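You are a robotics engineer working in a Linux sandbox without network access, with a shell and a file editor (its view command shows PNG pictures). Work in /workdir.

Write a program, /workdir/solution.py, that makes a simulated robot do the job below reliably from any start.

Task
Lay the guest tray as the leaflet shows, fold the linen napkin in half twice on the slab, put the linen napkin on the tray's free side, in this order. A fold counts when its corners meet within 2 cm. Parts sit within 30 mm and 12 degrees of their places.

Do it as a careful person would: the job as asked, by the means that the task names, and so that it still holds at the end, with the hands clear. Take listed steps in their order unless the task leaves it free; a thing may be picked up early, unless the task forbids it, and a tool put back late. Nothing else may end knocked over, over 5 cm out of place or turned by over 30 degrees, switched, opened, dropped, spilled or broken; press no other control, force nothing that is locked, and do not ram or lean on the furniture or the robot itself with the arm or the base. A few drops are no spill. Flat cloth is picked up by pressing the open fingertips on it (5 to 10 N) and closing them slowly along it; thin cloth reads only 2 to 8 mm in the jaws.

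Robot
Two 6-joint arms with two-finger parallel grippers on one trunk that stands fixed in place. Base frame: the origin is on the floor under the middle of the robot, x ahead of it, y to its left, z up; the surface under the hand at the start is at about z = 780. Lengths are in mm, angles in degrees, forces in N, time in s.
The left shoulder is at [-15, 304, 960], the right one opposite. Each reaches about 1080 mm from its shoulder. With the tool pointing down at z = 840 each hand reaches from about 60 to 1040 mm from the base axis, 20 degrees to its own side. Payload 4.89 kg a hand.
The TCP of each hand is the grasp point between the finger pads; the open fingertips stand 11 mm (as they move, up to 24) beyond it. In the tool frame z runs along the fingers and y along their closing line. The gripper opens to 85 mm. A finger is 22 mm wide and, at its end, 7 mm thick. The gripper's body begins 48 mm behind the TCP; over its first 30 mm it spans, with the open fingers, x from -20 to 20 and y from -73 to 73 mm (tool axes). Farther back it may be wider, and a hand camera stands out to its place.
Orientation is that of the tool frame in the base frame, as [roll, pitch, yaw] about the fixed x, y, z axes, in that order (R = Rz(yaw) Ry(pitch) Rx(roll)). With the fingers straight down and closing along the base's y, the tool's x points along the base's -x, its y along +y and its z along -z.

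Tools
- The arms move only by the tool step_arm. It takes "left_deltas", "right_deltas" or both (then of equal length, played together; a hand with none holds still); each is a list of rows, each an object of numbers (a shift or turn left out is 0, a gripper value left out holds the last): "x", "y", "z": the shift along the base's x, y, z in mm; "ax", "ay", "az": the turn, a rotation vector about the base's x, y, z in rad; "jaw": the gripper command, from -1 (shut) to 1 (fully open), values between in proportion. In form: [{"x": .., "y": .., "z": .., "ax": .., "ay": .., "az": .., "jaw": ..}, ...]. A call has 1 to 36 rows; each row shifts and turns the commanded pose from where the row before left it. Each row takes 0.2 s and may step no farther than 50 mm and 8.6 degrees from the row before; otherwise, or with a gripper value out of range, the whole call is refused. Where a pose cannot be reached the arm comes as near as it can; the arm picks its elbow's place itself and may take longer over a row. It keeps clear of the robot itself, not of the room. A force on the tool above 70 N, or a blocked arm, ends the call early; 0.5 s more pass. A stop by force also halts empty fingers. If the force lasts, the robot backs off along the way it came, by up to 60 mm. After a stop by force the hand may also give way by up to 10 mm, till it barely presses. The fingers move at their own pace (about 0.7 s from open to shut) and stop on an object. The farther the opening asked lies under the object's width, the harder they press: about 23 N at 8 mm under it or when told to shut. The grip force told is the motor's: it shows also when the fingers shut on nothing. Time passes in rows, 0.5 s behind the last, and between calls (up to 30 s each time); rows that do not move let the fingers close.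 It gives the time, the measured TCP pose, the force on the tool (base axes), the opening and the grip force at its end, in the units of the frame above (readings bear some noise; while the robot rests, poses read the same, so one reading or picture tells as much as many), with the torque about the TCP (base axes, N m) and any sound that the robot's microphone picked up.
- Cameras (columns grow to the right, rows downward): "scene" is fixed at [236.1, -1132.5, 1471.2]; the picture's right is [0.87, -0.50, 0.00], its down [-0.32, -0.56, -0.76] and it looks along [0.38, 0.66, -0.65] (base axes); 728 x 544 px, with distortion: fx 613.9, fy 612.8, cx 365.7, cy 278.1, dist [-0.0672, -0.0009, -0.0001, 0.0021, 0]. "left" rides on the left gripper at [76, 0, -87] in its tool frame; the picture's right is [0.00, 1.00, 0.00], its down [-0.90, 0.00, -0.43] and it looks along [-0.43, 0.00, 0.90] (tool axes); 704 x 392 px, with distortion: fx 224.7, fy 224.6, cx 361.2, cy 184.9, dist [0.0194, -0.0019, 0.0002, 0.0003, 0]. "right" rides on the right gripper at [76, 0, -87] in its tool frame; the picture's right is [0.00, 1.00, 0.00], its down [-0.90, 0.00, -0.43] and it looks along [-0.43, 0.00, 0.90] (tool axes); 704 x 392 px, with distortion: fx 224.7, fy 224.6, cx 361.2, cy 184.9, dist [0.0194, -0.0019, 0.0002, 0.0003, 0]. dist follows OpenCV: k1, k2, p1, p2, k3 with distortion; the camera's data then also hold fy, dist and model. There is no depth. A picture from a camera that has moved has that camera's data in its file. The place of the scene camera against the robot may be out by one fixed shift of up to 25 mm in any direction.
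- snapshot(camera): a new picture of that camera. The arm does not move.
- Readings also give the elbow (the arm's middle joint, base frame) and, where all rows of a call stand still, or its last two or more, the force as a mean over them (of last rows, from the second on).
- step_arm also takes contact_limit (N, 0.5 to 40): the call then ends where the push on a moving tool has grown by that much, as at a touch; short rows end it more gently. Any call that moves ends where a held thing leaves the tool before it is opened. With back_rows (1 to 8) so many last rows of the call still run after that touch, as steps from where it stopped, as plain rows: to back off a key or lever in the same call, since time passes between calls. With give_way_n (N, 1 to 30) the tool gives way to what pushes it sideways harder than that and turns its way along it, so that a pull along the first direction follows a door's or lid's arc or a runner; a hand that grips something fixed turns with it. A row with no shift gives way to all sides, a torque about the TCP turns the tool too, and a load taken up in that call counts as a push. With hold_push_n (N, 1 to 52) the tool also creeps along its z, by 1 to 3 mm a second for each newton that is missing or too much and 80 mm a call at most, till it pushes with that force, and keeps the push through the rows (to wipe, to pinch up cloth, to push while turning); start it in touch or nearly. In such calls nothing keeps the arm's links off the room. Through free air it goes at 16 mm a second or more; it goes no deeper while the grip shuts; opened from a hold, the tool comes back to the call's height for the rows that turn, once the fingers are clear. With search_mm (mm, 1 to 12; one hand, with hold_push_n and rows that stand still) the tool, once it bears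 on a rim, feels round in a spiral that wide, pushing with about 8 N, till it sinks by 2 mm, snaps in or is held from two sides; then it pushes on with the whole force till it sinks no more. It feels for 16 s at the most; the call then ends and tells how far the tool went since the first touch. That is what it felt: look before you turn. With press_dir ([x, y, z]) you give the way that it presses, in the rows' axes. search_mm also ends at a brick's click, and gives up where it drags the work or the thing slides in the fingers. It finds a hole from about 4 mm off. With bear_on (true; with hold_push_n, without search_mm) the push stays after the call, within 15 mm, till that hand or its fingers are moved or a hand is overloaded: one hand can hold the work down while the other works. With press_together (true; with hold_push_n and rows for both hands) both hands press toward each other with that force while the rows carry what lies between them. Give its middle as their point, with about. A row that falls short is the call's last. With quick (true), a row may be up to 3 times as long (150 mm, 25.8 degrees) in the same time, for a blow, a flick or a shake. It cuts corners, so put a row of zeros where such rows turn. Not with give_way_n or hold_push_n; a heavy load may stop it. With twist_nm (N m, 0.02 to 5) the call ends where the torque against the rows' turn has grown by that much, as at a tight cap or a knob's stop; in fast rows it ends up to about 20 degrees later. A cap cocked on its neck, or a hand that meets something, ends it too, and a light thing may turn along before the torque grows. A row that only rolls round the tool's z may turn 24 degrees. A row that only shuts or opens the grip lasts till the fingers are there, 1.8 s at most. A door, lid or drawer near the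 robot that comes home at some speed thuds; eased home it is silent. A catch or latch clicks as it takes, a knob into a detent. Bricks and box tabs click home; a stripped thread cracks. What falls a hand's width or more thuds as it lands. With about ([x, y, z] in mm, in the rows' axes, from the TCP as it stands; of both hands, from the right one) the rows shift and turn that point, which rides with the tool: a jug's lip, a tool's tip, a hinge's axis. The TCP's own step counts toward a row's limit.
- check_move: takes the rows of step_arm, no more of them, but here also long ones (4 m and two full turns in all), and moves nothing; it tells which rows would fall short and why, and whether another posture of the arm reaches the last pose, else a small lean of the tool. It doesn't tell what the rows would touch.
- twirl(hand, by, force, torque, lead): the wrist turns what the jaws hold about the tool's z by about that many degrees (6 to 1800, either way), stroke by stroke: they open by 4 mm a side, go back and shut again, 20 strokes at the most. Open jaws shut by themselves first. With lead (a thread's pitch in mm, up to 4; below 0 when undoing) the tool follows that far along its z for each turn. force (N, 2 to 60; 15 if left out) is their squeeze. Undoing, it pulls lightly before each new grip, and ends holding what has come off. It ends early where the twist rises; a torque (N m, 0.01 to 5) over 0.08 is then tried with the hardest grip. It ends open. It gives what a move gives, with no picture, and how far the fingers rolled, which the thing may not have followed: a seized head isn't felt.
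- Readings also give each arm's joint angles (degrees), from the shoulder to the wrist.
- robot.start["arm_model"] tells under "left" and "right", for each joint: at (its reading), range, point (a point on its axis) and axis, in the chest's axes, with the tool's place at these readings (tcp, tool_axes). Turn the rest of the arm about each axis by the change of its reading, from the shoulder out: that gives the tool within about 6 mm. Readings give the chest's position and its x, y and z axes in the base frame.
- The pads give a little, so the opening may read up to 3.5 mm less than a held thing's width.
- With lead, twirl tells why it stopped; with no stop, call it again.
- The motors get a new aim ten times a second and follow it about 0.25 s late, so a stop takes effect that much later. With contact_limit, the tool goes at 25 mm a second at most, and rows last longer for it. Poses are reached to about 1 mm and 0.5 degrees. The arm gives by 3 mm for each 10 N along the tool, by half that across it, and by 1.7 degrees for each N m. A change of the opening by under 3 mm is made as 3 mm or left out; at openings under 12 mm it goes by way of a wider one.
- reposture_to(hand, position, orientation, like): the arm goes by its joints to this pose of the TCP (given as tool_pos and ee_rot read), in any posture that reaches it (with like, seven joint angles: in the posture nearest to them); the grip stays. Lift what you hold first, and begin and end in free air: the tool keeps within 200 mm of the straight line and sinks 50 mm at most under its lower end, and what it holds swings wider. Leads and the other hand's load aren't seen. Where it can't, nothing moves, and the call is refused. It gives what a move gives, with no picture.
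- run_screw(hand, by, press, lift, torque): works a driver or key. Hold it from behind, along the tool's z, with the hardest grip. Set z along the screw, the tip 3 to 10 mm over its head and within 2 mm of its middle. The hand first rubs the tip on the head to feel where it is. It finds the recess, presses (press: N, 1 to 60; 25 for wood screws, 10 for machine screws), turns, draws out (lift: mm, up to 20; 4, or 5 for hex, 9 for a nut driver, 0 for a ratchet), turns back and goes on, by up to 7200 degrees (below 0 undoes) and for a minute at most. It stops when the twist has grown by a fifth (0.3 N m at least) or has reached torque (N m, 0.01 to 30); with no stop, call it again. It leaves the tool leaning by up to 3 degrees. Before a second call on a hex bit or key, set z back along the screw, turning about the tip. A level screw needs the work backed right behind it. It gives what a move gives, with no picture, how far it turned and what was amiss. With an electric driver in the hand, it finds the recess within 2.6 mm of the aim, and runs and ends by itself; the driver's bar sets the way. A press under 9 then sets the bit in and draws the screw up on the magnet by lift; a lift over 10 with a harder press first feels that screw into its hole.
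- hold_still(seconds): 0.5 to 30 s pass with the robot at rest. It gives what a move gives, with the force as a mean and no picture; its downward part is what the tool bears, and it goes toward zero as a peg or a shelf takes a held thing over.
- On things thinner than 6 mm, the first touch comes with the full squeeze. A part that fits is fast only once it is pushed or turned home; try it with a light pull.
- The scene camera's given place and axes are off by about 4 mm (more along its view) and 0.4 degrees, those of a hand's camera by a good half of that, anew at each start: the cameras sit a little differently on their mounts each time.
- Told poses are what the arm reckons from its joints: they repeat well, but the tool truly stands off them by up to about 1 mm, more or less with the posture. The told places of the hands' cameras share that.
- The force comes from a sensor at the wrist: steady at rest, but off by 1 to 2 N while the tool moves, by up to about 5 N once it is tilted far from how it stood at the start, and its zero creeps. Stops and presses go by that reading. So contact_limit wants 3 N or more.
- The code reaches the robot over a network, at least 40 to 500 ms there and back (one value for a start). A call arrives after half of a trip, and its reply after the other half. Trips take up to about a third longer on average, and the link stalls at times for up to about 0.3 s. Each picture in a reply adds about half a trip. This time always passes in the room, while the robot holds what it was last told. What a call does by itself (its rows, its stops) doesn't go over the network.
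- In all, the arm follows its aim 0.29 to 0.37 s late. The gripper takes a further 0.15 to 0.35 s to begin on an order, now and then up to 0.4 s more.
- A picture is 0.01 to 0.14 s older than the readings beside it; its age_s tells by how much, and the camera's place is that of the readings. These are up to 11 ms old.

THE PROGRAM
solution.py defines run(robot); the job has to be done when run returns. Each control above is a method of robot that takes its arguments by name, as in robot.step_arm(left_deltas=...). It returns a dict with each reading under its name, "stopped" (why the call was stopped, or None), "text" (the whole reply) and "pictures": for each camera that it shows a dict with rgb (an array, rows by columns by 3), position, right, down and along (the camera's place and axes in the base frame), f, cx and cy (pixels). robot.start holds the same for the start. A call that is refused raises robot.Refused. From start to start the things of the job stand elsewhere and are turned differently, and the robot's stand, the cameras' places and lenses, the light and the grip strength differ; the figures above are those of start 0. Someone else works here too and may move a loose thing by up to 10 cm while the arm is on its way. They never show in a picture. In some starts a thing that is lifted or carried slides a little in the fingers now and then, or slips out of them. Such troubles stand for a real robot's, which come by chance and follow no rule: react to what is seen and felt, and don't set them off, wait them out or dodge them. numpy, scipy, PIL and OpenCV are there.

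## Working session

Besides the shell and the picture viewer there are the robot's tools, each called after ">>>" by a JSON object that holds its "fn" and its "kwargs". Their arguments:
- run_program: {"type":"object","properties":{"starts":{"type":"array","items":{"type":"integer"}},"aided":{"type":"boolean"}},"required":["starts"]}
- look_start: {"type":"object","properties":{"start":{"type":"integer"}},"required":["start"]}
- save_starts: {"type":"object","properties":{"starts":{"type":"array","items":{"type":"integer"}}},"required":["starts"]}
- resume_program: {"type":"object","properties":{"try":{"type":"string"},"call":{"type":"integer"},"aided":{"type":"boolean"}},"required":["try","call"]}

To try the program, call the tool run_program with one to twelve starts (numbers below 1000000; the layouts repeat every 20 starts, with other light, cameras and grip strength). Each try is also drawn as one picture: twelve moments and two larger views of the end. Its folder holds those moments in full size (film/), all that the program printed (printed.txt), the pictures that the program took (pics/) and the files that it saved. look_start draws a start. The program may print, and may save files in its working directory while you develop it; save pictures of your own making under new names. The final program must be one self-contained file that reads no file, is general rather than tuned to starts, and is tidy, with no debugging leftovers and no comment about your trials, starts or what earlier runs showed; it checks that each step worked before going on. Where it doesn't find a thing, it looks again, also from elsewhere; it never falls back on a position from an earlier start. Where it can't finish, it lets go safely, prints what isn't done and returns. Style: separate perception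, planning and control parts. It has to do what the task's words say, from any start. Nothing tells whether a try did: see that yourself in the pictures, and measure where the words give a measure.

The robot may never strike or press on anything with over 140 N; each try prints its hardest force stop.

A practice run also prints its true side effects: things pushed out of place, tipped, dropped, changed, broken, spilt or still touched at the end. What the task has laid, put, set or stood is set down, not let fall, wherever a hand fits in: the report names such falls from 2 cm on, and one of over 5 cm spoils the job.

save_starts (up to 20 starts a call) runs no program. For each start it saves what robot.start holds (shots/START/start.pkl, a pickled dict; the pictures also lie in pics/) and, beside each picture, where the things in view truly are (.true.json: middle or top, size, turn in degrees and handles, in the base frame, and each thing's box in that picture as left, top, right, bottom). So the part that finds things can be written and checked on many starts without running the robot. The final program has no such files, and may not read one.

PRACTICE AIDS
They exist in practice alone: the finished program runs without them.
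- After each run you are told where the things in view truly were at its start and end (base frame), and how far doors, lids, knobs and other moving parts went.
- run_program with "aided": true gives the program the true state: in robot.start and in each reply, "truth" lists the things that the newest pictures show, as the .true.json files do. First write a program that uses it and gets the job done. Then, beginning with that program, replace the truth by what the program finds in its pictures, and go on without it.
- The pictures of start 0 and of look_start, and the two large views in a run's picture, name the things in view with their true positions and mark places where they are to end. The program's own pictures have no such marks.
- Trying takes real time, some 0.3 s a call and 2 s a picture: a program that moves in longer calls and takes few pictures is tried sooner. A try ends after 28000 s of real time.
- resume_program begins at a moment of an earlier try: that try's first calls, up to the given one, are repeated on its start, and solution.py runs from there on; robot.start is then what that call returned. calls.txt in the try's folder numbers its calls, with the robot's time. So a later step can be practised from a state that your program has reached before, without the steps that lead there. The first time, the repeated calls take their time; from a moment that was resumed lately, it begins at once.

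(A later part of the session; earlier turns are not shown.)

View /workdir/tmp/m0.png

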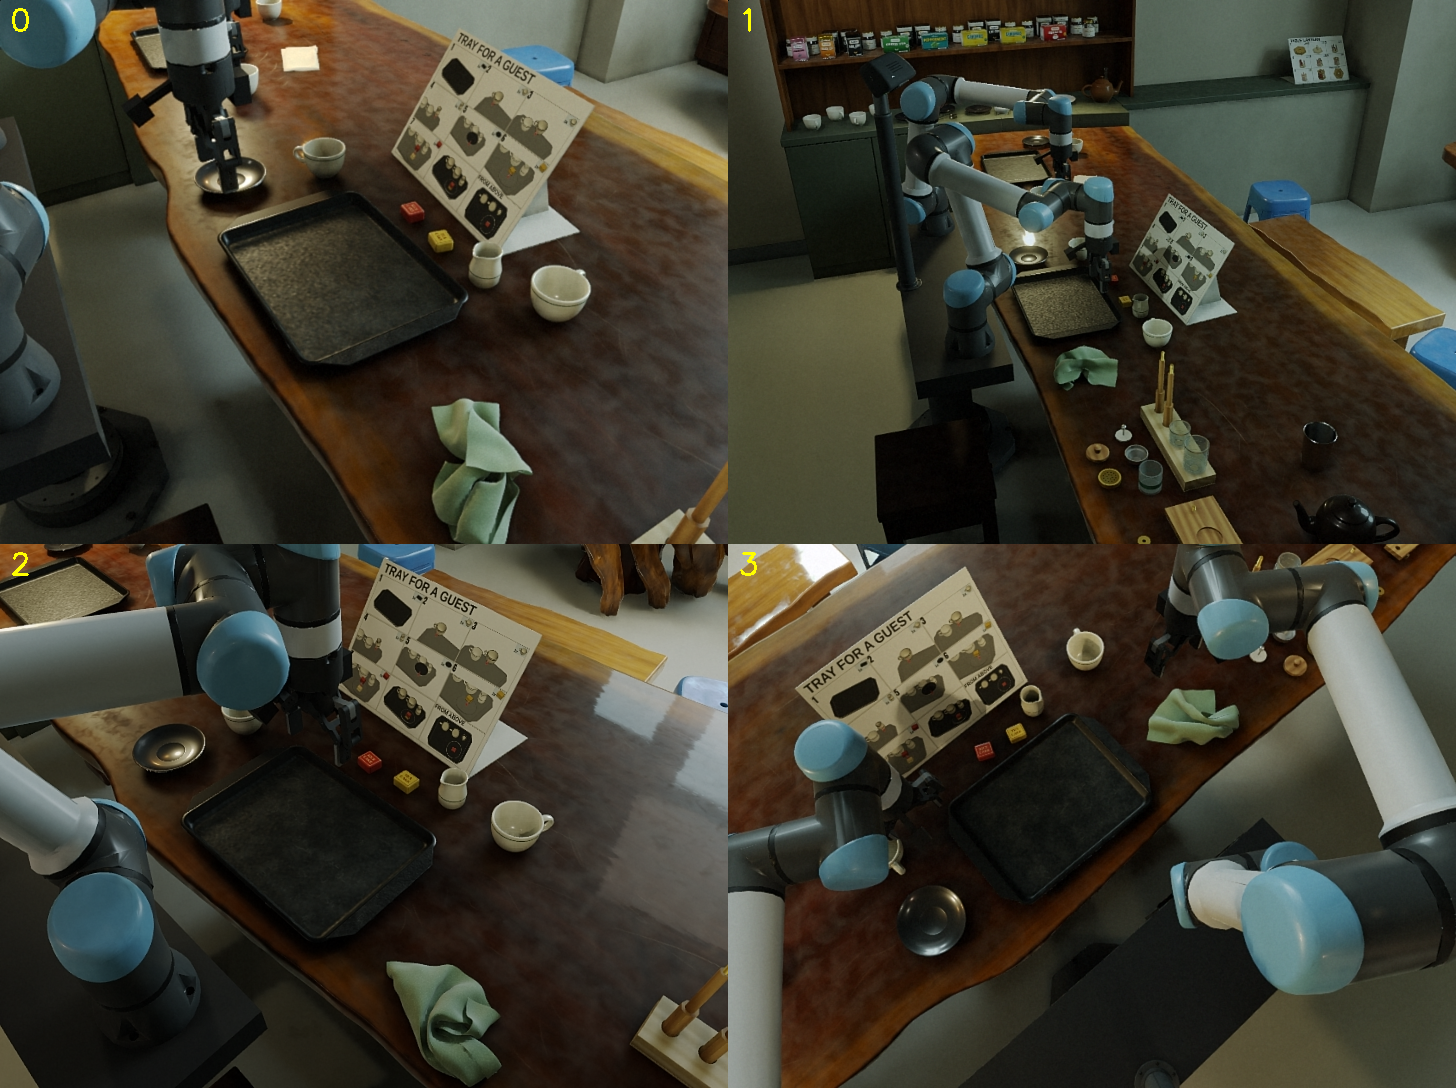

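View /workdir/tmp/m1.png

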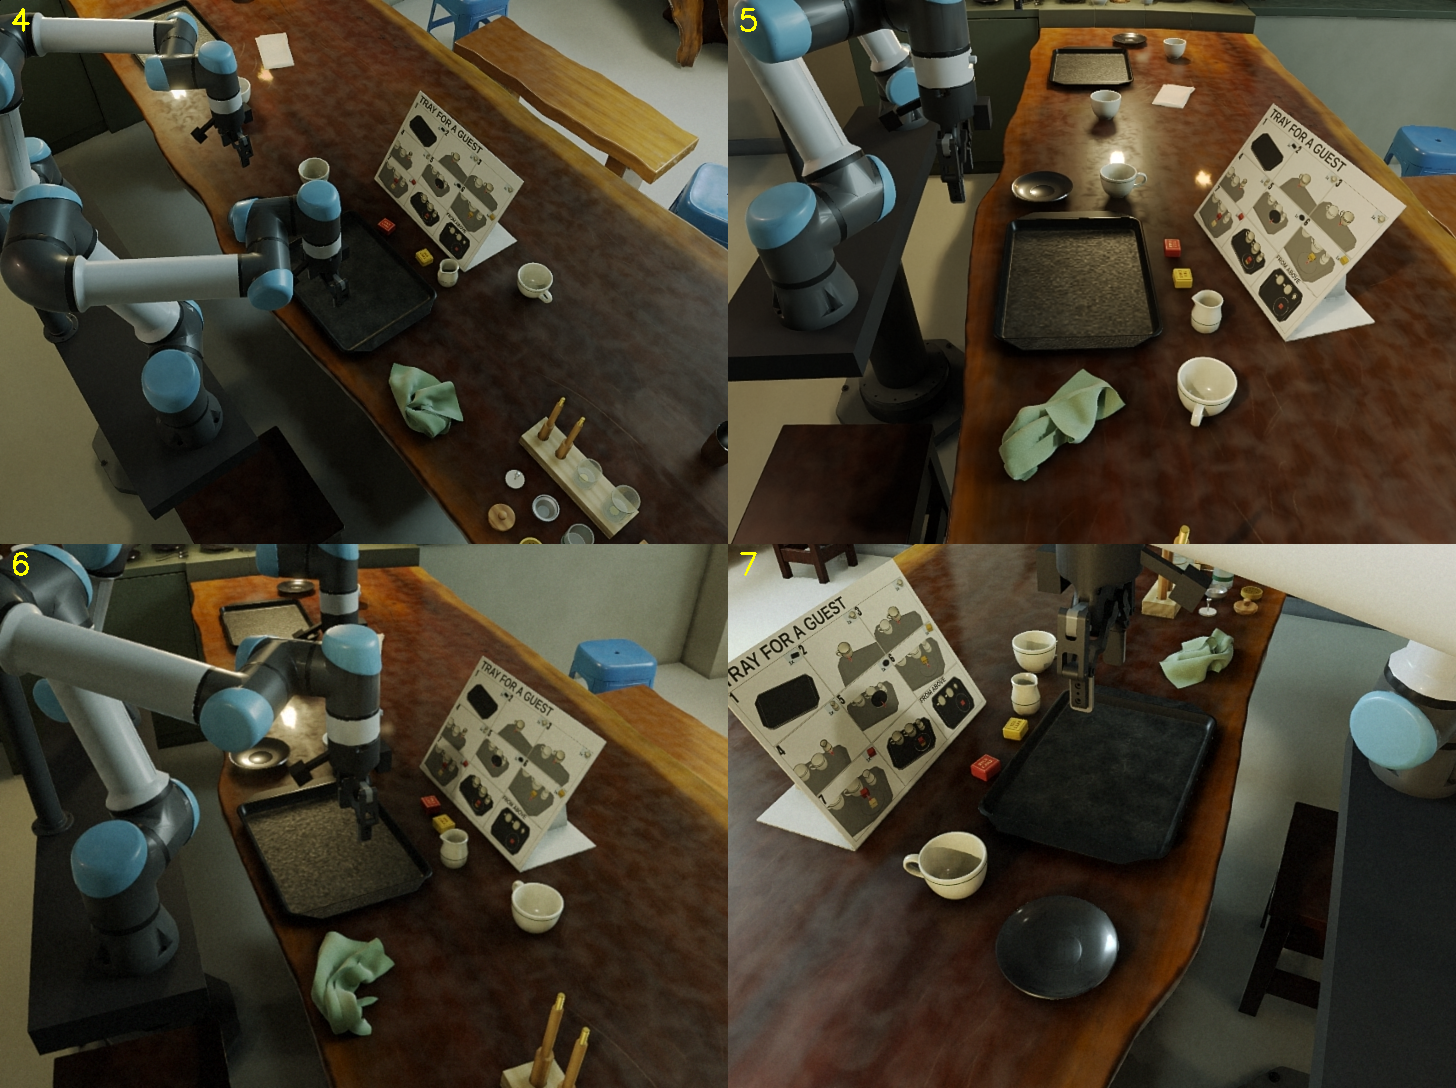

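View /workdir/tmp/m2.png

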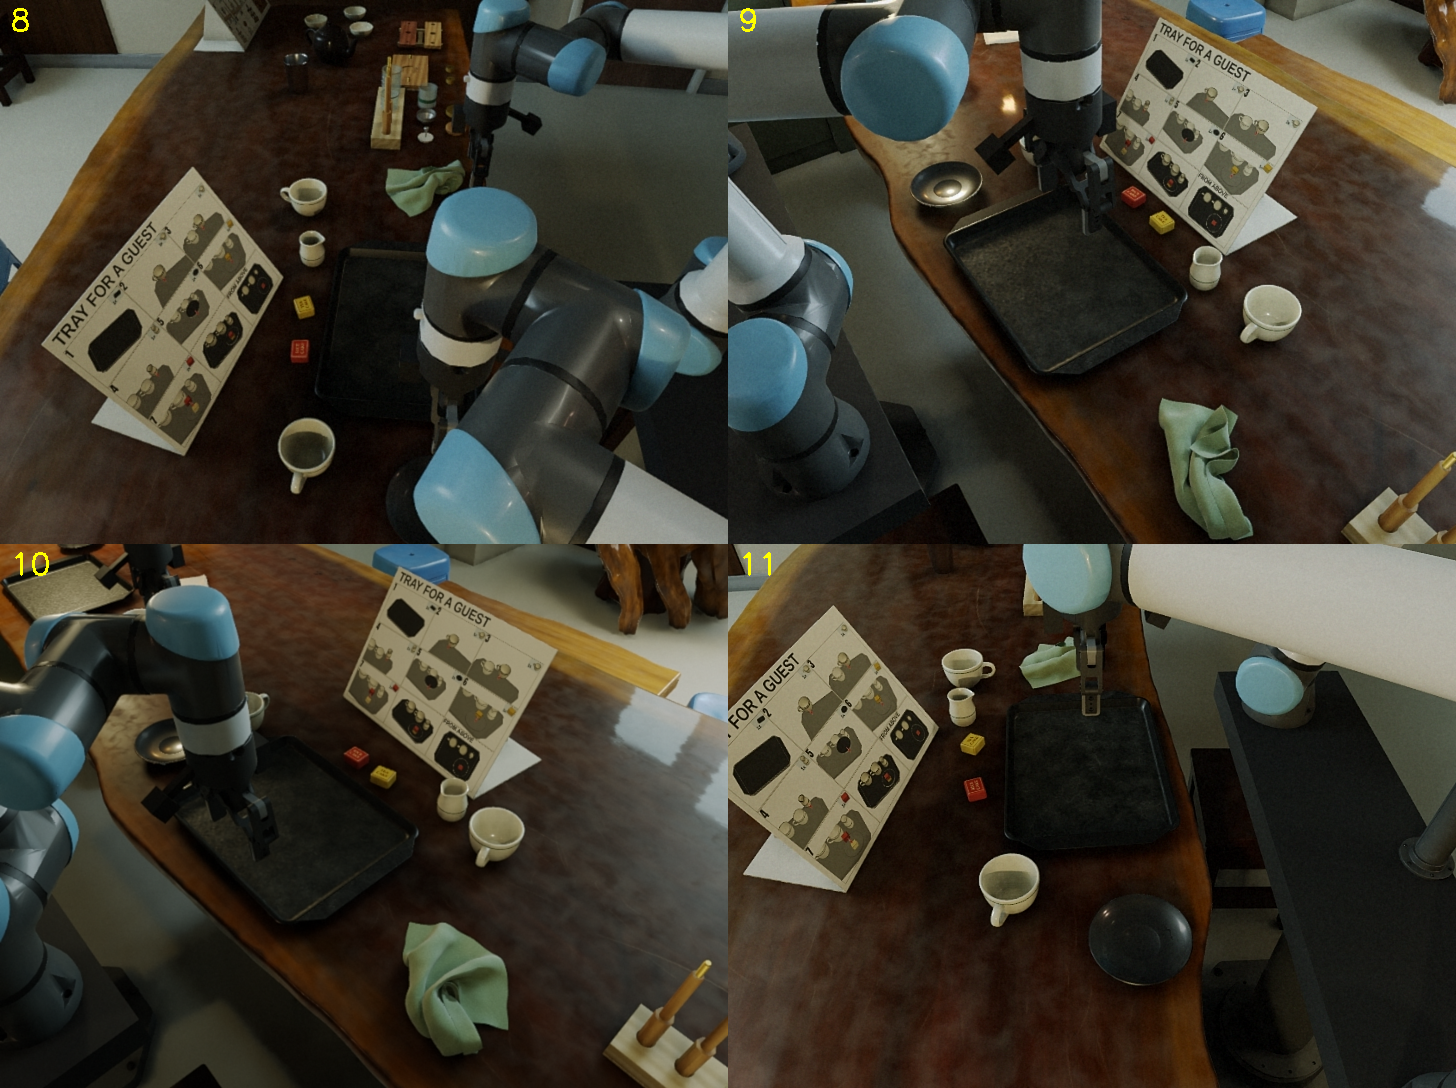

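View /workdir/tmp/m3.png

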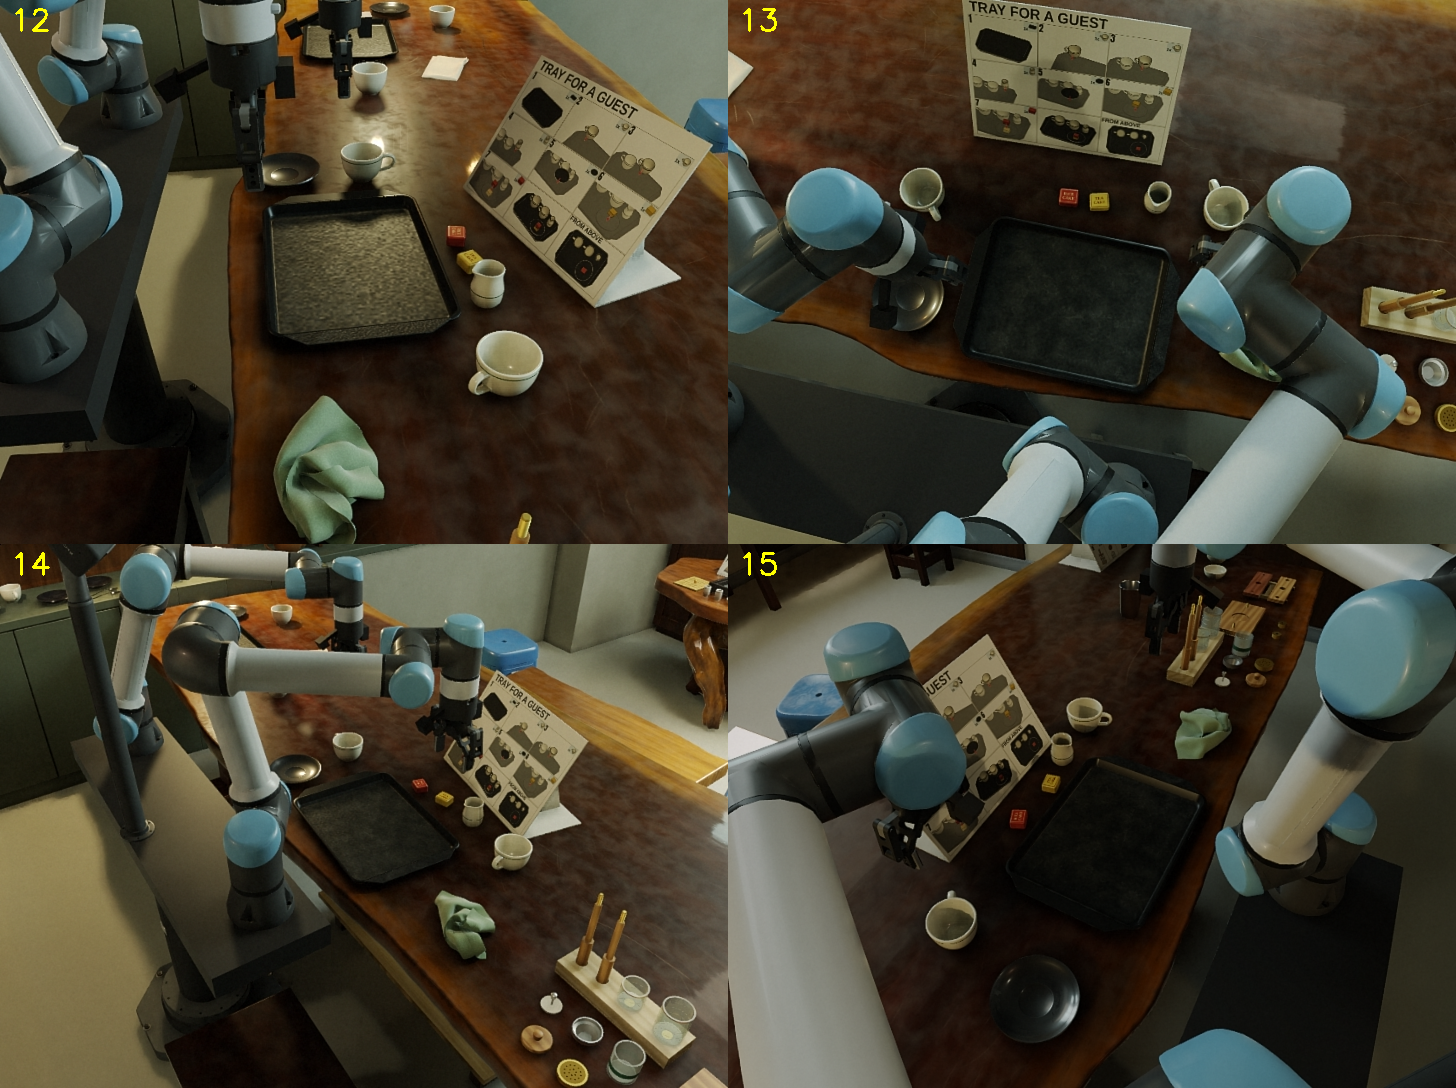

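View /workdir/tmp/m4.png

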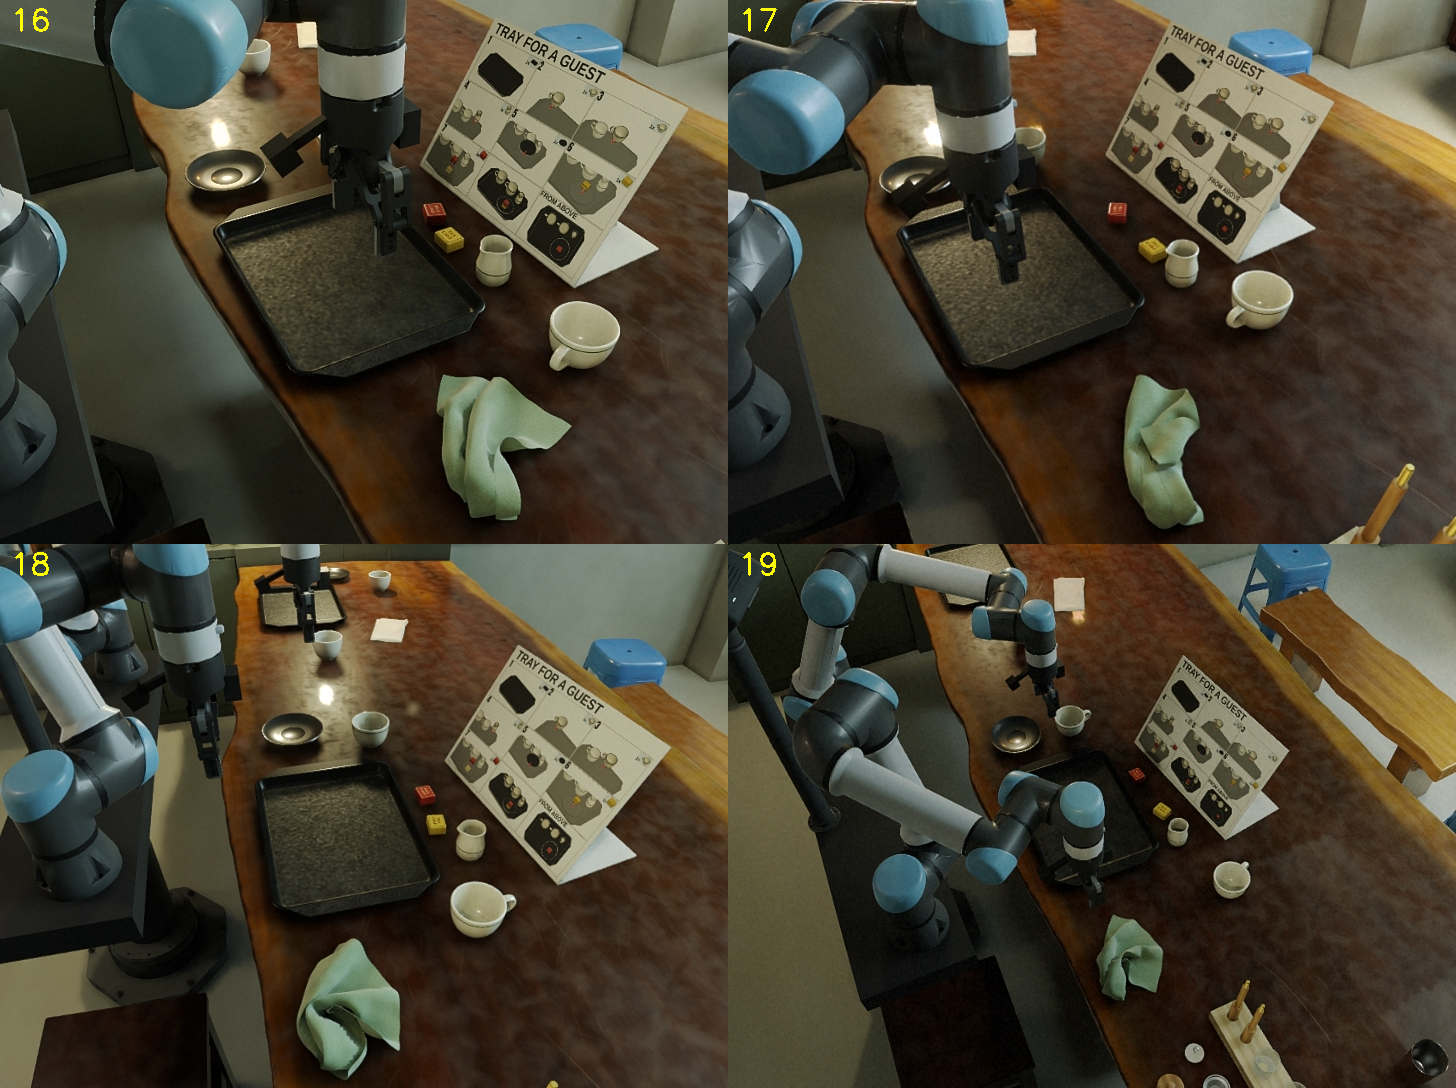

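```bash
cd /workdir; python3 -c "
import json,glob,pickle
for i in range(20):
    T={}
    for c in ['scene','left','right']:
        for t in json.load(open(f'shots/{i}/pics/000_{c}.true.json'))['things']:
            k=(t['name'],tuple(t.get('centre',t.get('top'))))
            T[k]=t
    s=pickle.load(open(f'shots/{i}/start.pkl','rb'))
    print(i,'L',s['left_tool_pos'],'R',s['right_tool_pos'],s['right_ee_rot'],'chest',s['chest position'], 'cam',s['pictures']['scene']['position'], s['pictures']['left']['f'], s['pictures']['left']['rgb'].shape)
    print('   ',' | '.join(f\"{k[0][-9:]} {[int(v) for v in k[1]]} {t.get('yaw',t.get('lies_open'))}\" for k,t in sorted(T.items())))
"
```

```text
0 L [557.1, -64.1, 1046.3] R [412.4, -435.1, 1059.5] [180.0, 0.0, 180.0] chest [-0.1, 0.0, 960.1] cam [  236.1 -1132.5  1471.2] 224.7 (392, 704, 3)
    creamer [806, -544, 813] -88.0 | uest tray [595, -399, 792] -89.0 | en napkin [557, -848, 799] 0.25 | slab [920, -300, 780] -90.0 | ea saucer [544, -22, 791] -5.0 | teacup [725, -78, 811] 131.0 | teacup [866, -662, 811] 13.0 | free side [546, -315, 782] -89.0 | rice cake [805, -322, 791] -96.0 |  tea cake [799, -426, 791] -103.0
1 L [474.2, -8.3, 1104.4] R [417.6, -578.9, 1047.5] [-179.9, 0.1, 180.0] chest [-0.1, -0.1, 959.8] cam [ -106.  -2136.1  2035. ] 224.7 (392, 704, 3)
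    creamer [621, -401, 813] -82.0 | ter stone [370, -920, 799] -90.0 | uest tray [400, -260, 792] -90.0 | en napkin [341, -626, 797] 0.34 | slab [720, -150, 780] -90.0 | ea saucer [361, 76, 791] -130.0 | teacup [548, 42, 811] 100.0 | teacup [610, -557, 811] 80.0 | ower post [480, -945, 894] -90.0 | ower post [480, -890, 894] -90.0 | free side [352, -175, 782] -90.0 | rice cake [603, -183, 791] -99.0 |  tea cake [595, -328, 791] -93.0
2 L [560.1, -14.3, 1018.8] R [408.5, -436.4, 1080.4] [-180.0, 0.1, 180.0] chest [0.0, -0.1, 960.0] cam [  10.1 -907.8 1604.3] 224.7 (392, 704, 3)
    creamer [690, -482, 813] -109.0 | uest tray [437, -347, 792] -90.0 | leaflet [874, -268, 913] -95.0 | en napkin [330, -763, 796] 0.27 | slab [770, -250, 780] -90.0 | ea saucer [395, 29, 791] -94.0 | teacup [569, -28, 811] -29.0 | teacup [696, -632, 811] -34.0 | free side [390, -262, 782] -90.0 | rice cake [654, -300, 791] -98.0 |  tea cake [663, -391, 791] -94.0
3 L [560.0, 19.1, 1043.8] R [475.9, -513.0, 1098.5] [-179.9, 0.1, 180.0] chest [0.1, -0.1, 960.0] cam [ 191.8  -64.9 1827.9] 224.7 (392, 704, 3)
    creamer [724, -338, 813] -72.0 | uest tray [500, -210, 792] -90.0 | leaflet [881, -160, 913] -88.0 | en napkin [424, -621, 797] 0.34 | slab [820, -100, 780] -90.0 | ea saucer [464, 150, 791] -92.0 | teacup [637, 139, 811] -175.0 | teacup [754, -524, 811] -20.0 | ower post [580, -840, 894] -90.0 | free side [452, -125, 782] -90.0 | rice cake [705, -176, 791] -112.0 |  tea cake [693, -261, 791] -104.0
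4 L [474.8, -13.0, 1097.3] R [424.0, -468.8, 1077.1] [-180.0, -0.1, -179.8] chest [0.0, -0.2, 959.9] cam [  -20.1 -1190.9  2291.1] 224.7 (392, 704, 3)
    creamer [808, -464, 813] -87.0 | uest tray [600, -310, 792] -90.0 | en napkin [516, -715, 796] 0.31 | slab [920, -200, 780] -90.0 | ea saucer [507, 23, 791] 76.0 | teacup [727, 27, 811] -90.0 | teacup [964, -635, 811] -98.0 | free side [552, -225, 782] -90.0 | rice cake [788, -227, 791] -79.0 |  tea cake [803, -374, 791] -97.0
5 L [434.5, 440.5, 1126.6] R [384.0, -488.8, 1090.9] [180.0, 0.0, 179.9] chest [-0.2, 0.1, 959.9] cam [  529.7 -1211.4  1505. ] 224.7 (392, 704, 3)
    creamer [785, -504, 813] -97.0 | uest tray [555, -353, 792] -91.0 | large cup [689, 458, 814] 58.0 | en napkin [503, -721, 797] 0.27 | slab [870, -250, 780] -90.0 | ea saucer [486, -14, 791] -114.0 | teacup [686, -26, 811] 2.0 | teacup [736, -694, 811] -115.0 | free side [509, -267, 782] -91.0 | rice cake [764, -277, 791] -95.0 |  tea cake [767, -378, 791] -93.0
6 L [556.9, -60.9, 1061.6] R [436.0, -513.6, 1050.2] [-179.9, 0.0, 180.0] chest [-0.0, 0.1, 960.0] cam [  179.4 -1318.3  1699.4] 224.7 (392, 704, 3)
    creamer [687, -380, 813] -106.0 | uest tray [465, -247, 792] -86.0 | leaflet [873, -236, 913] -85.0 | en napkin [380, -625, 795] 0.26 | slab [820, -150, 780] -90.0 | ea saucer [402, 132, 791] 100.0 | teacup [605, 64, 811] -5.0 | teacup [749, -577, 811] 93.0 | ower post [580, -890, 894] -90.0 | free side [411, -166, 782] -86.0 | rice cake [716, -198, 791] -91.0 |  tea cake [714, -272, 791] -83.0
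7 L [474.5, 1.1, 1118.5] R [518.8, -524.2, 1118.7] [-180.0, 0.0, -180.0] chest [0.1, 0.1, 960.0] cam [ 304.9  504.1 1436. ] 224.7 (392, 704, 3)
    creamer [755, -381, 813] -110.0 | uest tray [550, -260, 792] -90.0 | en napkin [473, -684, 798] 0.25 | slab [870, -150, 780] -90.0 | ea saucer [488, 108, 791] -14.0 | teacup [672, 57, 811] 16.0 | teacup [792, -538, 811] -148.0 | free side [502, -175, 782] -90.0 | rice cake [738, -183, 791] -104.0 |  tea cake [740, -301, 791] -87.0
8 L [556.7, -64.3, 1087.6] R [491.0, -581.3, 1045.3] [-179.8, 0.0, 180.0] chest [0.0, -0.0, 959.9] cam [ 607.1  240.6 1653.8] 224.7 (392, 704, 3)
    creamer [811, -572, 813] -91.0 | uest tray [603, -409, 792] -90.0 | en napkin [552, -858, 795] 0.33 | slab [920, -300, 780] -90.0 | ea saucer [538, -57, 791] -152.0 | teacup [746, -103, 811] 82.0 | teacup [859, -739, 811] -11.0 | free side [555, -324, 782] -90.0 | rice cake [795, -322, 791] -83.0 |  tea cake [806, -428, 791] -65.0
9 L [380.6, -74.5, 1099.3] R [446.3, -504.5, 1125.2] [-179.9, 0.0, -179.9] chest [0.1, -0.1, 959.9] cam [ 175.5 -941.9 1565.7] 224.7 (392, 704, 3)
    creamer [736, -473, 813] -90.0 | uest tray [536, -309, 792] -91.0 | en napkin [495, -755, 796] 0.24 | slab [870, -200, 780] -90.0 | ea saucer [469, 29, 791] -97.0 | teacup [695, 8, 811] 36.0 | teacup [735, -615, 811] -172.0 | free side [489, -224, 782] -91.0 | rice cake [768, -223, 791] -84.0 |  tea cake [767, -316, 791] -92.0
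10 L [557.1, -62.4, 1058.6] R [370.7, -553.2, 1023.2] [-179.9, 0.0, 180.0] chest [-0.0, -0.0, 960.1] cam [  147.5 -1010.   1574. ] 224.7 (392, 704, 3)
    creamer [784, -572, 813] -91.0 | uest tray [551, -388, 792] -91.0 | en napkin [498, -812, 796] 0.33 | slab [870, -300, 780] -90.0 | ea saucer [512, -51, 791] -89.0 | teacup [673, -101, 811] 8.0 | teacup [753, -684, 811] -163.0 | free side [504, -303, 782] -91.0 | rice cake [756, -347, 791] -86.0 |  tea cake [755, -424, 791] -76.0
11 L [469.8, -65.6, 1102.8] R [432.9, -488.7, 1034.1] [179.9, 0.0, -179.8] chest [-0.1, 0.1, 960.1] cam [ 481.2  547.  1533.5] 224.7 (392, 704, 3)
    creamer [725, -418, 813] -87.0 | uest tray [473, -260, 792] -87.0 | en napkin [514, -637, 796] 0.3 | slab [820, -150, 780] -90.0 | ea saucer [403, 128, 791] 173.0 | teacup [597, 56, 811] 74.0 | teacup [723, -552, 811] 174.0 | free side [420, -177, 782] -87.0 | rice cake [677, -197, 791] -72.0 |  tea cake [695, -326, 791] -115.0
12 L [560.2, -22.3, 1028.1] R [421.5, -461.6, 1102.3] [-180.0, 0.0, 180.0] chest [0.1, -0.0, 960.2] cam [  475.5 -1155.4  1463.9] 224.7 (392, 704, 3)
    creamer [762, -368, 813] -80.0 | uest tray [553, -246, 792] -88.0 | en napkin [473, -698, 797] 0.25 | slab [870, -150, 780] -90.0 | ea saucer [441, 88, 791] -82.0 | teacup [620, 65, 811] -4.0 | teacup [728, -561, 811] -149.0 | free side [502, -163, 782] -88.0 | rice cake [752, -194, 791] -103.0 |  tea cake [759, -275, 791] -71.0
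13 L [382.3, -67.5, 1116.1] R [474.6, -510.1, 1101.7] [-179.9, 0.1, -179.9] chest [0.1, 0.0, 960.0] cam [ 277.5 -339.2 1868.8] 224.7 (392, 704, 3)
    creamer [673, -397, 813] -97.0 | uest tray [423, -254, 792] -91.0 | en napkin [398, -676, 796] 0.26 | slab [770, -150, 780] -90.0 | ea saucer [376, 71, 791] -99.0 | teacup [584, 78, 811] -141.0 | teacup [682, -530, 811] 30.0 | free side [377, -169, 782] -91.0 | rice cake [647, -212, 791] -85.0 |  tea cake [650, -278, 791] -77.0
14 L [560.5, -8.1, 1079.6] R [477.1, -549.2, 1121.8] [-180.0, 0.1, 180.0] chest [0.3, -0.1, 960.0] cam [ -354.9 -1482.4  1916.7] 224.7 (392, 704, 3)
    creamer [675, -427, 813] -93.0 | uest tray [442, -304, 792] -95.0 | en napkin [400, -723, 796] 0.25 | slab [770, -200, 780] -90.0 | ea saucer [393, 28, 791] -168.0 | teacup [569, 32, 811] 89.0 | teacup [629, -612, 811] -171.0 | free side [401, -215, 782] -95.0 | rice cake [650, -230, 791] -105.0 |  tea cake [669, -317, 791] -74.0
15 L [560.0, -27.6, 1091.3] R [465.1, -603.2, 1119.0] [180.0, 0.0, 180.0] chest [0.1, -0.1, 959.9] cam [ 163.1  240.5 1635.7] 224.7 (392, 704, 3)
    creamer [664, -523, 813] -103.0 | uest tray [450, -360, 792] -90.0 | en napkin [384, -791, 795] 0.29 | ea saucer [404, 18, 791] -155.0 | teacup [606, -30, 811] -50.0 | teacup [661, -660, 811] -167.0 | free side [402, -275, 782] -90.0 | rice cake [648, -305, 791] -65.0 |  tea cake [641, -431, 791] -78.0
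16 L [469.4, -68.9, 1114.0] R [496.7, -544.7, 1057.7] [180.0, 0.1, -180.0] chest [0.1, 0.1, 959.9] cam [  244.4 -1057.2  1470.9] 224.7 (392, 704, 3)
    creamer [784, -424, 813] -85.0 | uest tray [579, -305, 792] -91.0 | en napkin [582, -690, 795] 0.3 | slab [920, -200, 780] -90.0 | ea saucer [514, 51, 791] -159.0 | teacup [734, -8, 811] -90.0 | teacup [774, -620, 811] -161.0 | free side [532, -219, 782] -91.0 | rice cake [788, -247, 791] -109.0 |  tea cake [771, -321, 791] -89.0
17 L [558.6, -44.9, 1052.5] R [418.3, -512.0, 1020.9] [-179.9, 0.1, 180.0] chest [-0.1, -0.1, 959.9] cam [  252.2 -1062.8  1493.4] 224.7 (392, 704, 3)
    creamer [755, -437, 813] -102.0 | uest tray [517, -289, 792] 90.0 | en napkin [532, -724, 795] 0.23 | slab [870, -200, 780] -90.0 | ea saucer [456, 56, 791] 4.0 | teacup [664, 24, 811] 172.0 | teacup [792, -575, 811] -169.0 | free side [565, -373, 782] 90.0 | rice cake [750, -236, 791] -124.0 |  tea cake [749, -360, 791] -85.0
18 L [555.2, -76.9, 1068.9] R [350.8, -528.4, 1085.4] [180.0, 0.0, -180.0] chest [-0.0, -0.1, 960.0] cam [  396.  -1201.6  1531.8] 224.7 (392, 704, 3)
    creamer [781, -527, 813] -98.0 | uest tray [550, -410, 792] -90.0 | en napkin [466, -808, 797] 0.31 | slab [870, -300, 780] -90.0 | ea saucer [512, -33, 791] 64.0 | teacup [691, -98, 811] 88.0 | teacup [736, -693, 811] 4.0 | free side [502, -325, 782] -90.0 | rice cake [751, -350, 791] -87.0 |  tea cake [742, -445, 791] -99.0
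19 L [557.4, -60.0, 1024.7] R [415.4, -630.7, 1062.1] [-180.0, 0.0, 180.0] chest [-0.2, 0.1, 959.9] cam [  125.  -1308.5  2305.4] 224.7 (392, 704, 3)
    creamer [760, -450, 813] -90.0 | ter stone [520, -970, 799] -90.0 | uest tray [559, -271, 792] -92.0 | en napkin [463, -717, 797] 0.33 | slab [870, -200, 780] -90.0 | ea saucer [503, 74, 791] 9.0 | teacup [675, 36, 811] 7.0 | teacup [816, -636, 811] 23.0 | ower post [630, -940, 894] -90.0 | free side [514, -185, 782] -92.0 | rice cake [758, -216, 791] -84.0 |  tea cake [765, -357, 791] -67.0
```

>>> {"fn": "look_start", "kwargs": {"start": 17}}

```text
clock: 0.0
left_tool_pos: [558.6, -44.9, 1052.5]
left_ee_rot: [-180.0, 0.0, -180.0]
left_ft_force: [0.0, 0.0, 0.0]
left_torque: [0.0, 0.0, 0.0]
left_width: 85.1
left_grip_force: 0.0
left_joint angles: [31.6, 25.0, 0.0, 72.4, 97.4, 90.0, 31.6]
left_elbow: [209.2, 320.2, 1344.9]
right_tool_pos: [418.3, -512.0, 1020.9]
right_ee_rot: [-179.9, 0.1, 180.0]
right_ft_force: [0.0, 0.0, 0.0]
right_torque: [0.0, 0.0, 0.0]
right_width: 85.1
right_grip_force: 0.1
right_joint angles: [-35.6, -18.4, 0.0, 123.3, 105.0, 90.1, -35.6]
right_elbow: [-45.0, -336.1, 1363.1]
chest position: [-0.1, -0.1, 959.9]
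chest axes: [[1.0, -0.0002, 0.0], [0.0002, 1.0, 0.0], [0.0, 0.0, 1.0]]
pictures: runs/002_start17/pics/000_scene.png, runs/002_start17/pics/000_right.png, runs/002_start17/pics/000_left.png
```

```bash
cd /workdir; python3 -c "
import json
for i in [2,3,6,17]:
    for c in ['scene','left','right']:
        for t in json.load(open(f'shots/{i}/pics/000_{c}.true.json'))['things']:
            if t['name'] in ('leaflet','linen napkin') or 'tray' in t['name'] and i==17: print(i,c,t)
"; python3 -c "
import cv2
im=cv2.imread('shots/13/pics/000_scene.png')[0:170,225:475]
cv2.imwrite('tmp/a.png',cv2.resize(im,None,fx=5,fy=5,interpolation=cv2.INTER_CUBIC))"
```

```text
2 scene {'name': 'linen napkin', 'centre': [330.0, -763.0, 796.0], 'corners': [[417.0, -706.0, 784.0], [352.0, -623.0, 781.0], [282.0, -827.0, 800.0], [332.0, -846.0, 806.0]], 'top_z': 828.0, 'own_corners': [[367.0, -757.0, 781.0], [330.0, -845.0, 781.0], [382.0, -753.0, 801.0], [352.0, -623.0, 781.0]], 'lies_open': 0.27, 'box': [386, 417, 503, 543]}
2 scene {'name': 'leaflet', 'centre': [874.0, -268.0, 913.0], 'size': [420.0, 193.0, 265.0], 'yaw': -95.0, 'tilt': 0, 'foot_top_z': [780.0, 1045.0], 'box': [338, 14, 543, 235]}
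2 left {'name': 'linen napkin', 'centre': [330.0, -763.0, 796.0], 'corners': [[417.0, -706.0, 784.0], [352.0, -623.0, 781.0], [282.0, -827.0, 800.0], [332.0, -846.0, 806.0]], 'top_z': 828.0, 'own_corners': [[367.0, -757.0, 781.0], [330.0, -845.0, 781.0], [382.0, -753.0, 801.0], [352.0, -623.0, 781.0]], 'lies_open': 0.27}
2 left {'name': 'leaflet', 'centre': [874.0, -268.0, 913.0], 'size': [420.0, 193.0, 265.0], 'yaw': -95.0, 'tilt': 0, 'foot_top_z': [780.0, 1045.0], 'box': [-7, 245, 342, 399]}
2 right {'name': 'linen napkin', 'centre': [330.0, -763.0, 796.0], 'corners': [[417.0, -706.0, 784.0], [352.0, -623.0, 781.0], [282.0, -827.0, 800.0], [332.0, -846.0, 806.0]], 'top_z': 828.0, 'own_corners': [[367.0, -757.0, 781.0], [330.0, -845.0, 781.0], [382.0, -753.0, 801.0], [352.0, -623.0, 781.0]], 'lies_open': 0.27, 'box': [62, 22, 243, 132]}
2 right {'name': 'leaflet', 'centre': [874.0, -268.0, 913.0], 'size': [420.0, 193.0, 265.0], 'yaw': -95.0, 'tilt': 0, 'foot_top_z': [780.0, 1045.0], 'box': [343, 279, 561, 396]}
3 scene {'name': 'linen napkin', 'centre': [424.0, -621.0, 797.0], 'corners': [[533.0, -617.0, 786.0], [480.0, -490.0, 781.0], [356.0, -674.0, 793.0], [471.0, -711.0, 781.0]], 'top_z': 837.0, 'own_corners': [[438.0, -617.0, 781.0], [397.0, -699.0, 781.0], [471.0, -711.0, 781.0], [480.0, -490.0, 781.0]], 'lies_open': 0.34, 'box': [419, 144, 512, 201]}
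3 scene {'name': 'leaflet', 'centre': [881.0, -160.0, 913.0], 'size': [420.0, 193.0, 265.0], 'yaw': -88.0, 'tilt': 0, 'foot_top_z': [780.0, 1045.0], 'box': [66, 21, 301, 235]}
3 left {'name': 'linen napkin', 'centre': [424.0, -621.0, 797.0], 'corners': [[533.0, -617.0, 786.0], [480.0, -490.0, 781.0], [356.0, -674.0, 793.0], [471.0, -711.0, 781.0]], 'top_z': 837.0, 'own_corners': [[438.0, -617.0, 781.0], [397.0, -699.0, 781.0], [471.0, -711.0, 781.0], [480.0, -490.0, 781.0]], 'lies_open': 0.34, 'box': [-24, 59, -6, 94]}
3 left {'name': 'leaflet', 'centre': [881.0, -160.0, 913.0], 'size': [420.0, 193.0, 265.0], 'yaw': -88.0, 'tilt': 0, 'foot_top_z': [780.0, 1045.0], 'box': [140, 243, 382, 396]}
3 right {'name': 'linen napkin', 'centre': [424.0, -621.0, 797.0], 'corners': [[533.0, -617.0, 786.0], [480.0, -490.0, 781.0], [356.0, -674.0, 793.0], [471.0, -711.0, 781.0]], 'top_z': 837.0, 'own_corners': [[438.0, -617.0, 781.0], [397.0, -699.0, 781.0], [471.0, -711.0, 781.0], [480.0, -490.0, 781.0]], 'lies_open': 0.34, 'box': [234, 42, 375, 157]}
3 right {'name': 'leaflet', 'centre': [881.0, -160.0, 913.0], 'size': [420.0, 193.0, 265.0], 'yaw': -88.0, 'tilt': 0, 'foot_top_z': [780.0, 1045.0], 'box': [415, 255, 699, 399]}
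6 scene {'name': 'linen napkin', 'centre': [380.0, -625.0, 795.0], 'corners': [[474.0, -602.0, 791.0], [385.0, -493.0, 786.0], [333.0, -697.0, 798.0], [391.0, -715.0, 781.0]], 'top_z': 828.0, 'own_corners': [[425.0, -656.0, 784.0], [391.0, -715.0, 781.0], [445.0, -563.0, 812.0], [406.0, -507.0, 781.0]], 'lies_open': 0.26, 'box': [311, 388, 395, 491]}
6 scene {'name': 'leaflet', 'centre': [873.0, -236.0, 913.0], 'size': [420.0, 193.0, 265.0], 'yaw': -85.0, 'tilt': 0, 'foot_top_z': [780.0, 1045.0], 'box': [419, 112, 607, 328]}
6 left {'name': 'linen napkin', 'centre': [380.0, -625.0, 795.0], 'corners': [[474.0, -602.0, 791.0], [385.0, -493.0, 786.0], [333.0, -697.0, 798.0], [391.0, -715.0, 781.0]], 'top_z': 828.0, 'own_corners': [[425.0, -656.0, 784.0], [391.0, -715.0, 781.0], [445.0, -563.0, 812.0], [406.0, -507.0, 781.0]], 'lies_open': 0.26, 'box': [-25, -27, 17, 70]}
6 left {'name': 'leaflet', 'centre': [873.0, -236.0, 913.0], 'size': [420.0, 193.0, 265.0], 'yaw': -85.0, 'tilt': 0, 'foot_top_z': [780.0, 1045.0], 'box': [142, 232, 385, 396]}
6 right {'name': 'linen napkin', 'centre': [380.0, -625.0, 795.0], 'corners': [[474.0, -602.0, 791.0], [385.0, -493.0, 786.0], [333.0, -697.0, 798.0], [391.0, -715.0, 781.0]], 'top_z': 828.0, 'own_corners': [[425.0, -656.0, 784.0], [391.0, -715.0, 781.0], [445.0, -563.0, 812.0], [406.0, -507.0, 781.0]], 'lies_open': 0.26, 'box': [207, 44, 376, 157]}
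6 right {'name': 'leaflet', 'centre': [873.0, -236.0, 913.0], 'size': [420.0, 193.0, 265.0], 'yaw': -85.0, 'tilt': 0, 'foot_top_z': [780.0, 1045.0], 'box': [387, 280, 616, 397]}
17 scene {'name': 'guest tray', 'centre': [517.0, -289.0, 792.0], 'size': [432.0, 303.0, 23.0], 'yaw': 90.0, 'tilt': 0, 'foot_top_z': [780.0, 803.0], 'handles': [[518.0, -493.0, 801.0], [516.0, -85.0, 801.0]], 'box': [169, 185, 416, 371]}
17 scene {'name': 'linen napkin', 'centre': [532.0, -724.0, 795.0], 'corners': [[617.0, -639.0, 793.0], [573.0, -594.0, 790.0], [475.0, -774.0, 800.0], [536.0, -809.0, 781.0]], 'top_z': 826.0, 'own_corners': [[559.0, -722.0, 781.0], [536.0, -809.0, 781.0], [528.0, -675.0, 804.0], [583.0, -598.0, 781.0]], 'lies_open': 0.23, 'box': [396, 375, 476, 529]}
17 scene {'name': "tray's free side", 'top': [565.0, -373.0, 782.0], 'size': [190.0, 200.0], 'yaw': 90.0}
17 left {'name': 'guest tray', 'centre': [517.0, -289.0, 792.0], 'size': [432.0, 303.0, 23.0], 'yaw': 90.0, 'tilt': 0, 'foot_top_z': [780.0, 803.0], 'handles': [[518.0, -493.0, 801.0], [516.0, -85.0, 801.0]], 'box': [-25, -29, 343, 199]}
17 left {'name': 'linen napkin', 'centre': [532.0, -724.0, 795.0], 'corners': [[617.0, -639.0, 793.0], [573.0, -594.0, 790.0], [475.0, -774.0, 800.0], [536.0, -809.0, 781.0]], 'top_z': 826.0, 'own_corners': [[559.0, -722.0, 781.0], [536.0, -809.0, 781.0], [528.0, -675.0, 804.0], [583.0, -598.0, 781.0]], 'lies_open': 0.23, 'box': [-23, 125, 12, 171]}
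17 left {'name': "tray's free side", 'top': [565.0, -373.0, 782.0], 'size': [190.0, 200.0], 'yaw': 90.0}
17 right {'name': 'guest tray', 'centre': [517.0, -289.0, 792.0], 'size': [432.0, 303.0, 23.0], 'yaw': 90.0, 'tilt': 0, 'foot_top_z': [780.0, 803.0], 'handles': [[518.0, -493.0, 801.0], [516.0, -85.0, 801.0]], 'box': [366, 93, 696, 276]}
17 right {'name': 'linen napkin', 'centre': [532.0, -724.0, 795.0], 'corners': [[617.0, -639.0, 793.0], [573.0, -594.0, 790.0], [475.0, -774.0, 800.0], [536.0, -809.0, 781.0]], 'top_z': 826.0, 'own_corners': [[559.0, -722.0, 781.0], [536.0, -809.0, 781.0], [528.0, -675.0, 804.0], [583.0, -598.0, 781.0]], 'lies_open': 0.23, 'box': [158, 176, 314, 254]}
17 right {'name': "tray's free side", 'top': [565.0, -373.0, 782.0], 'size': [190.0, 200.0], 'yaw': 90.0}
```

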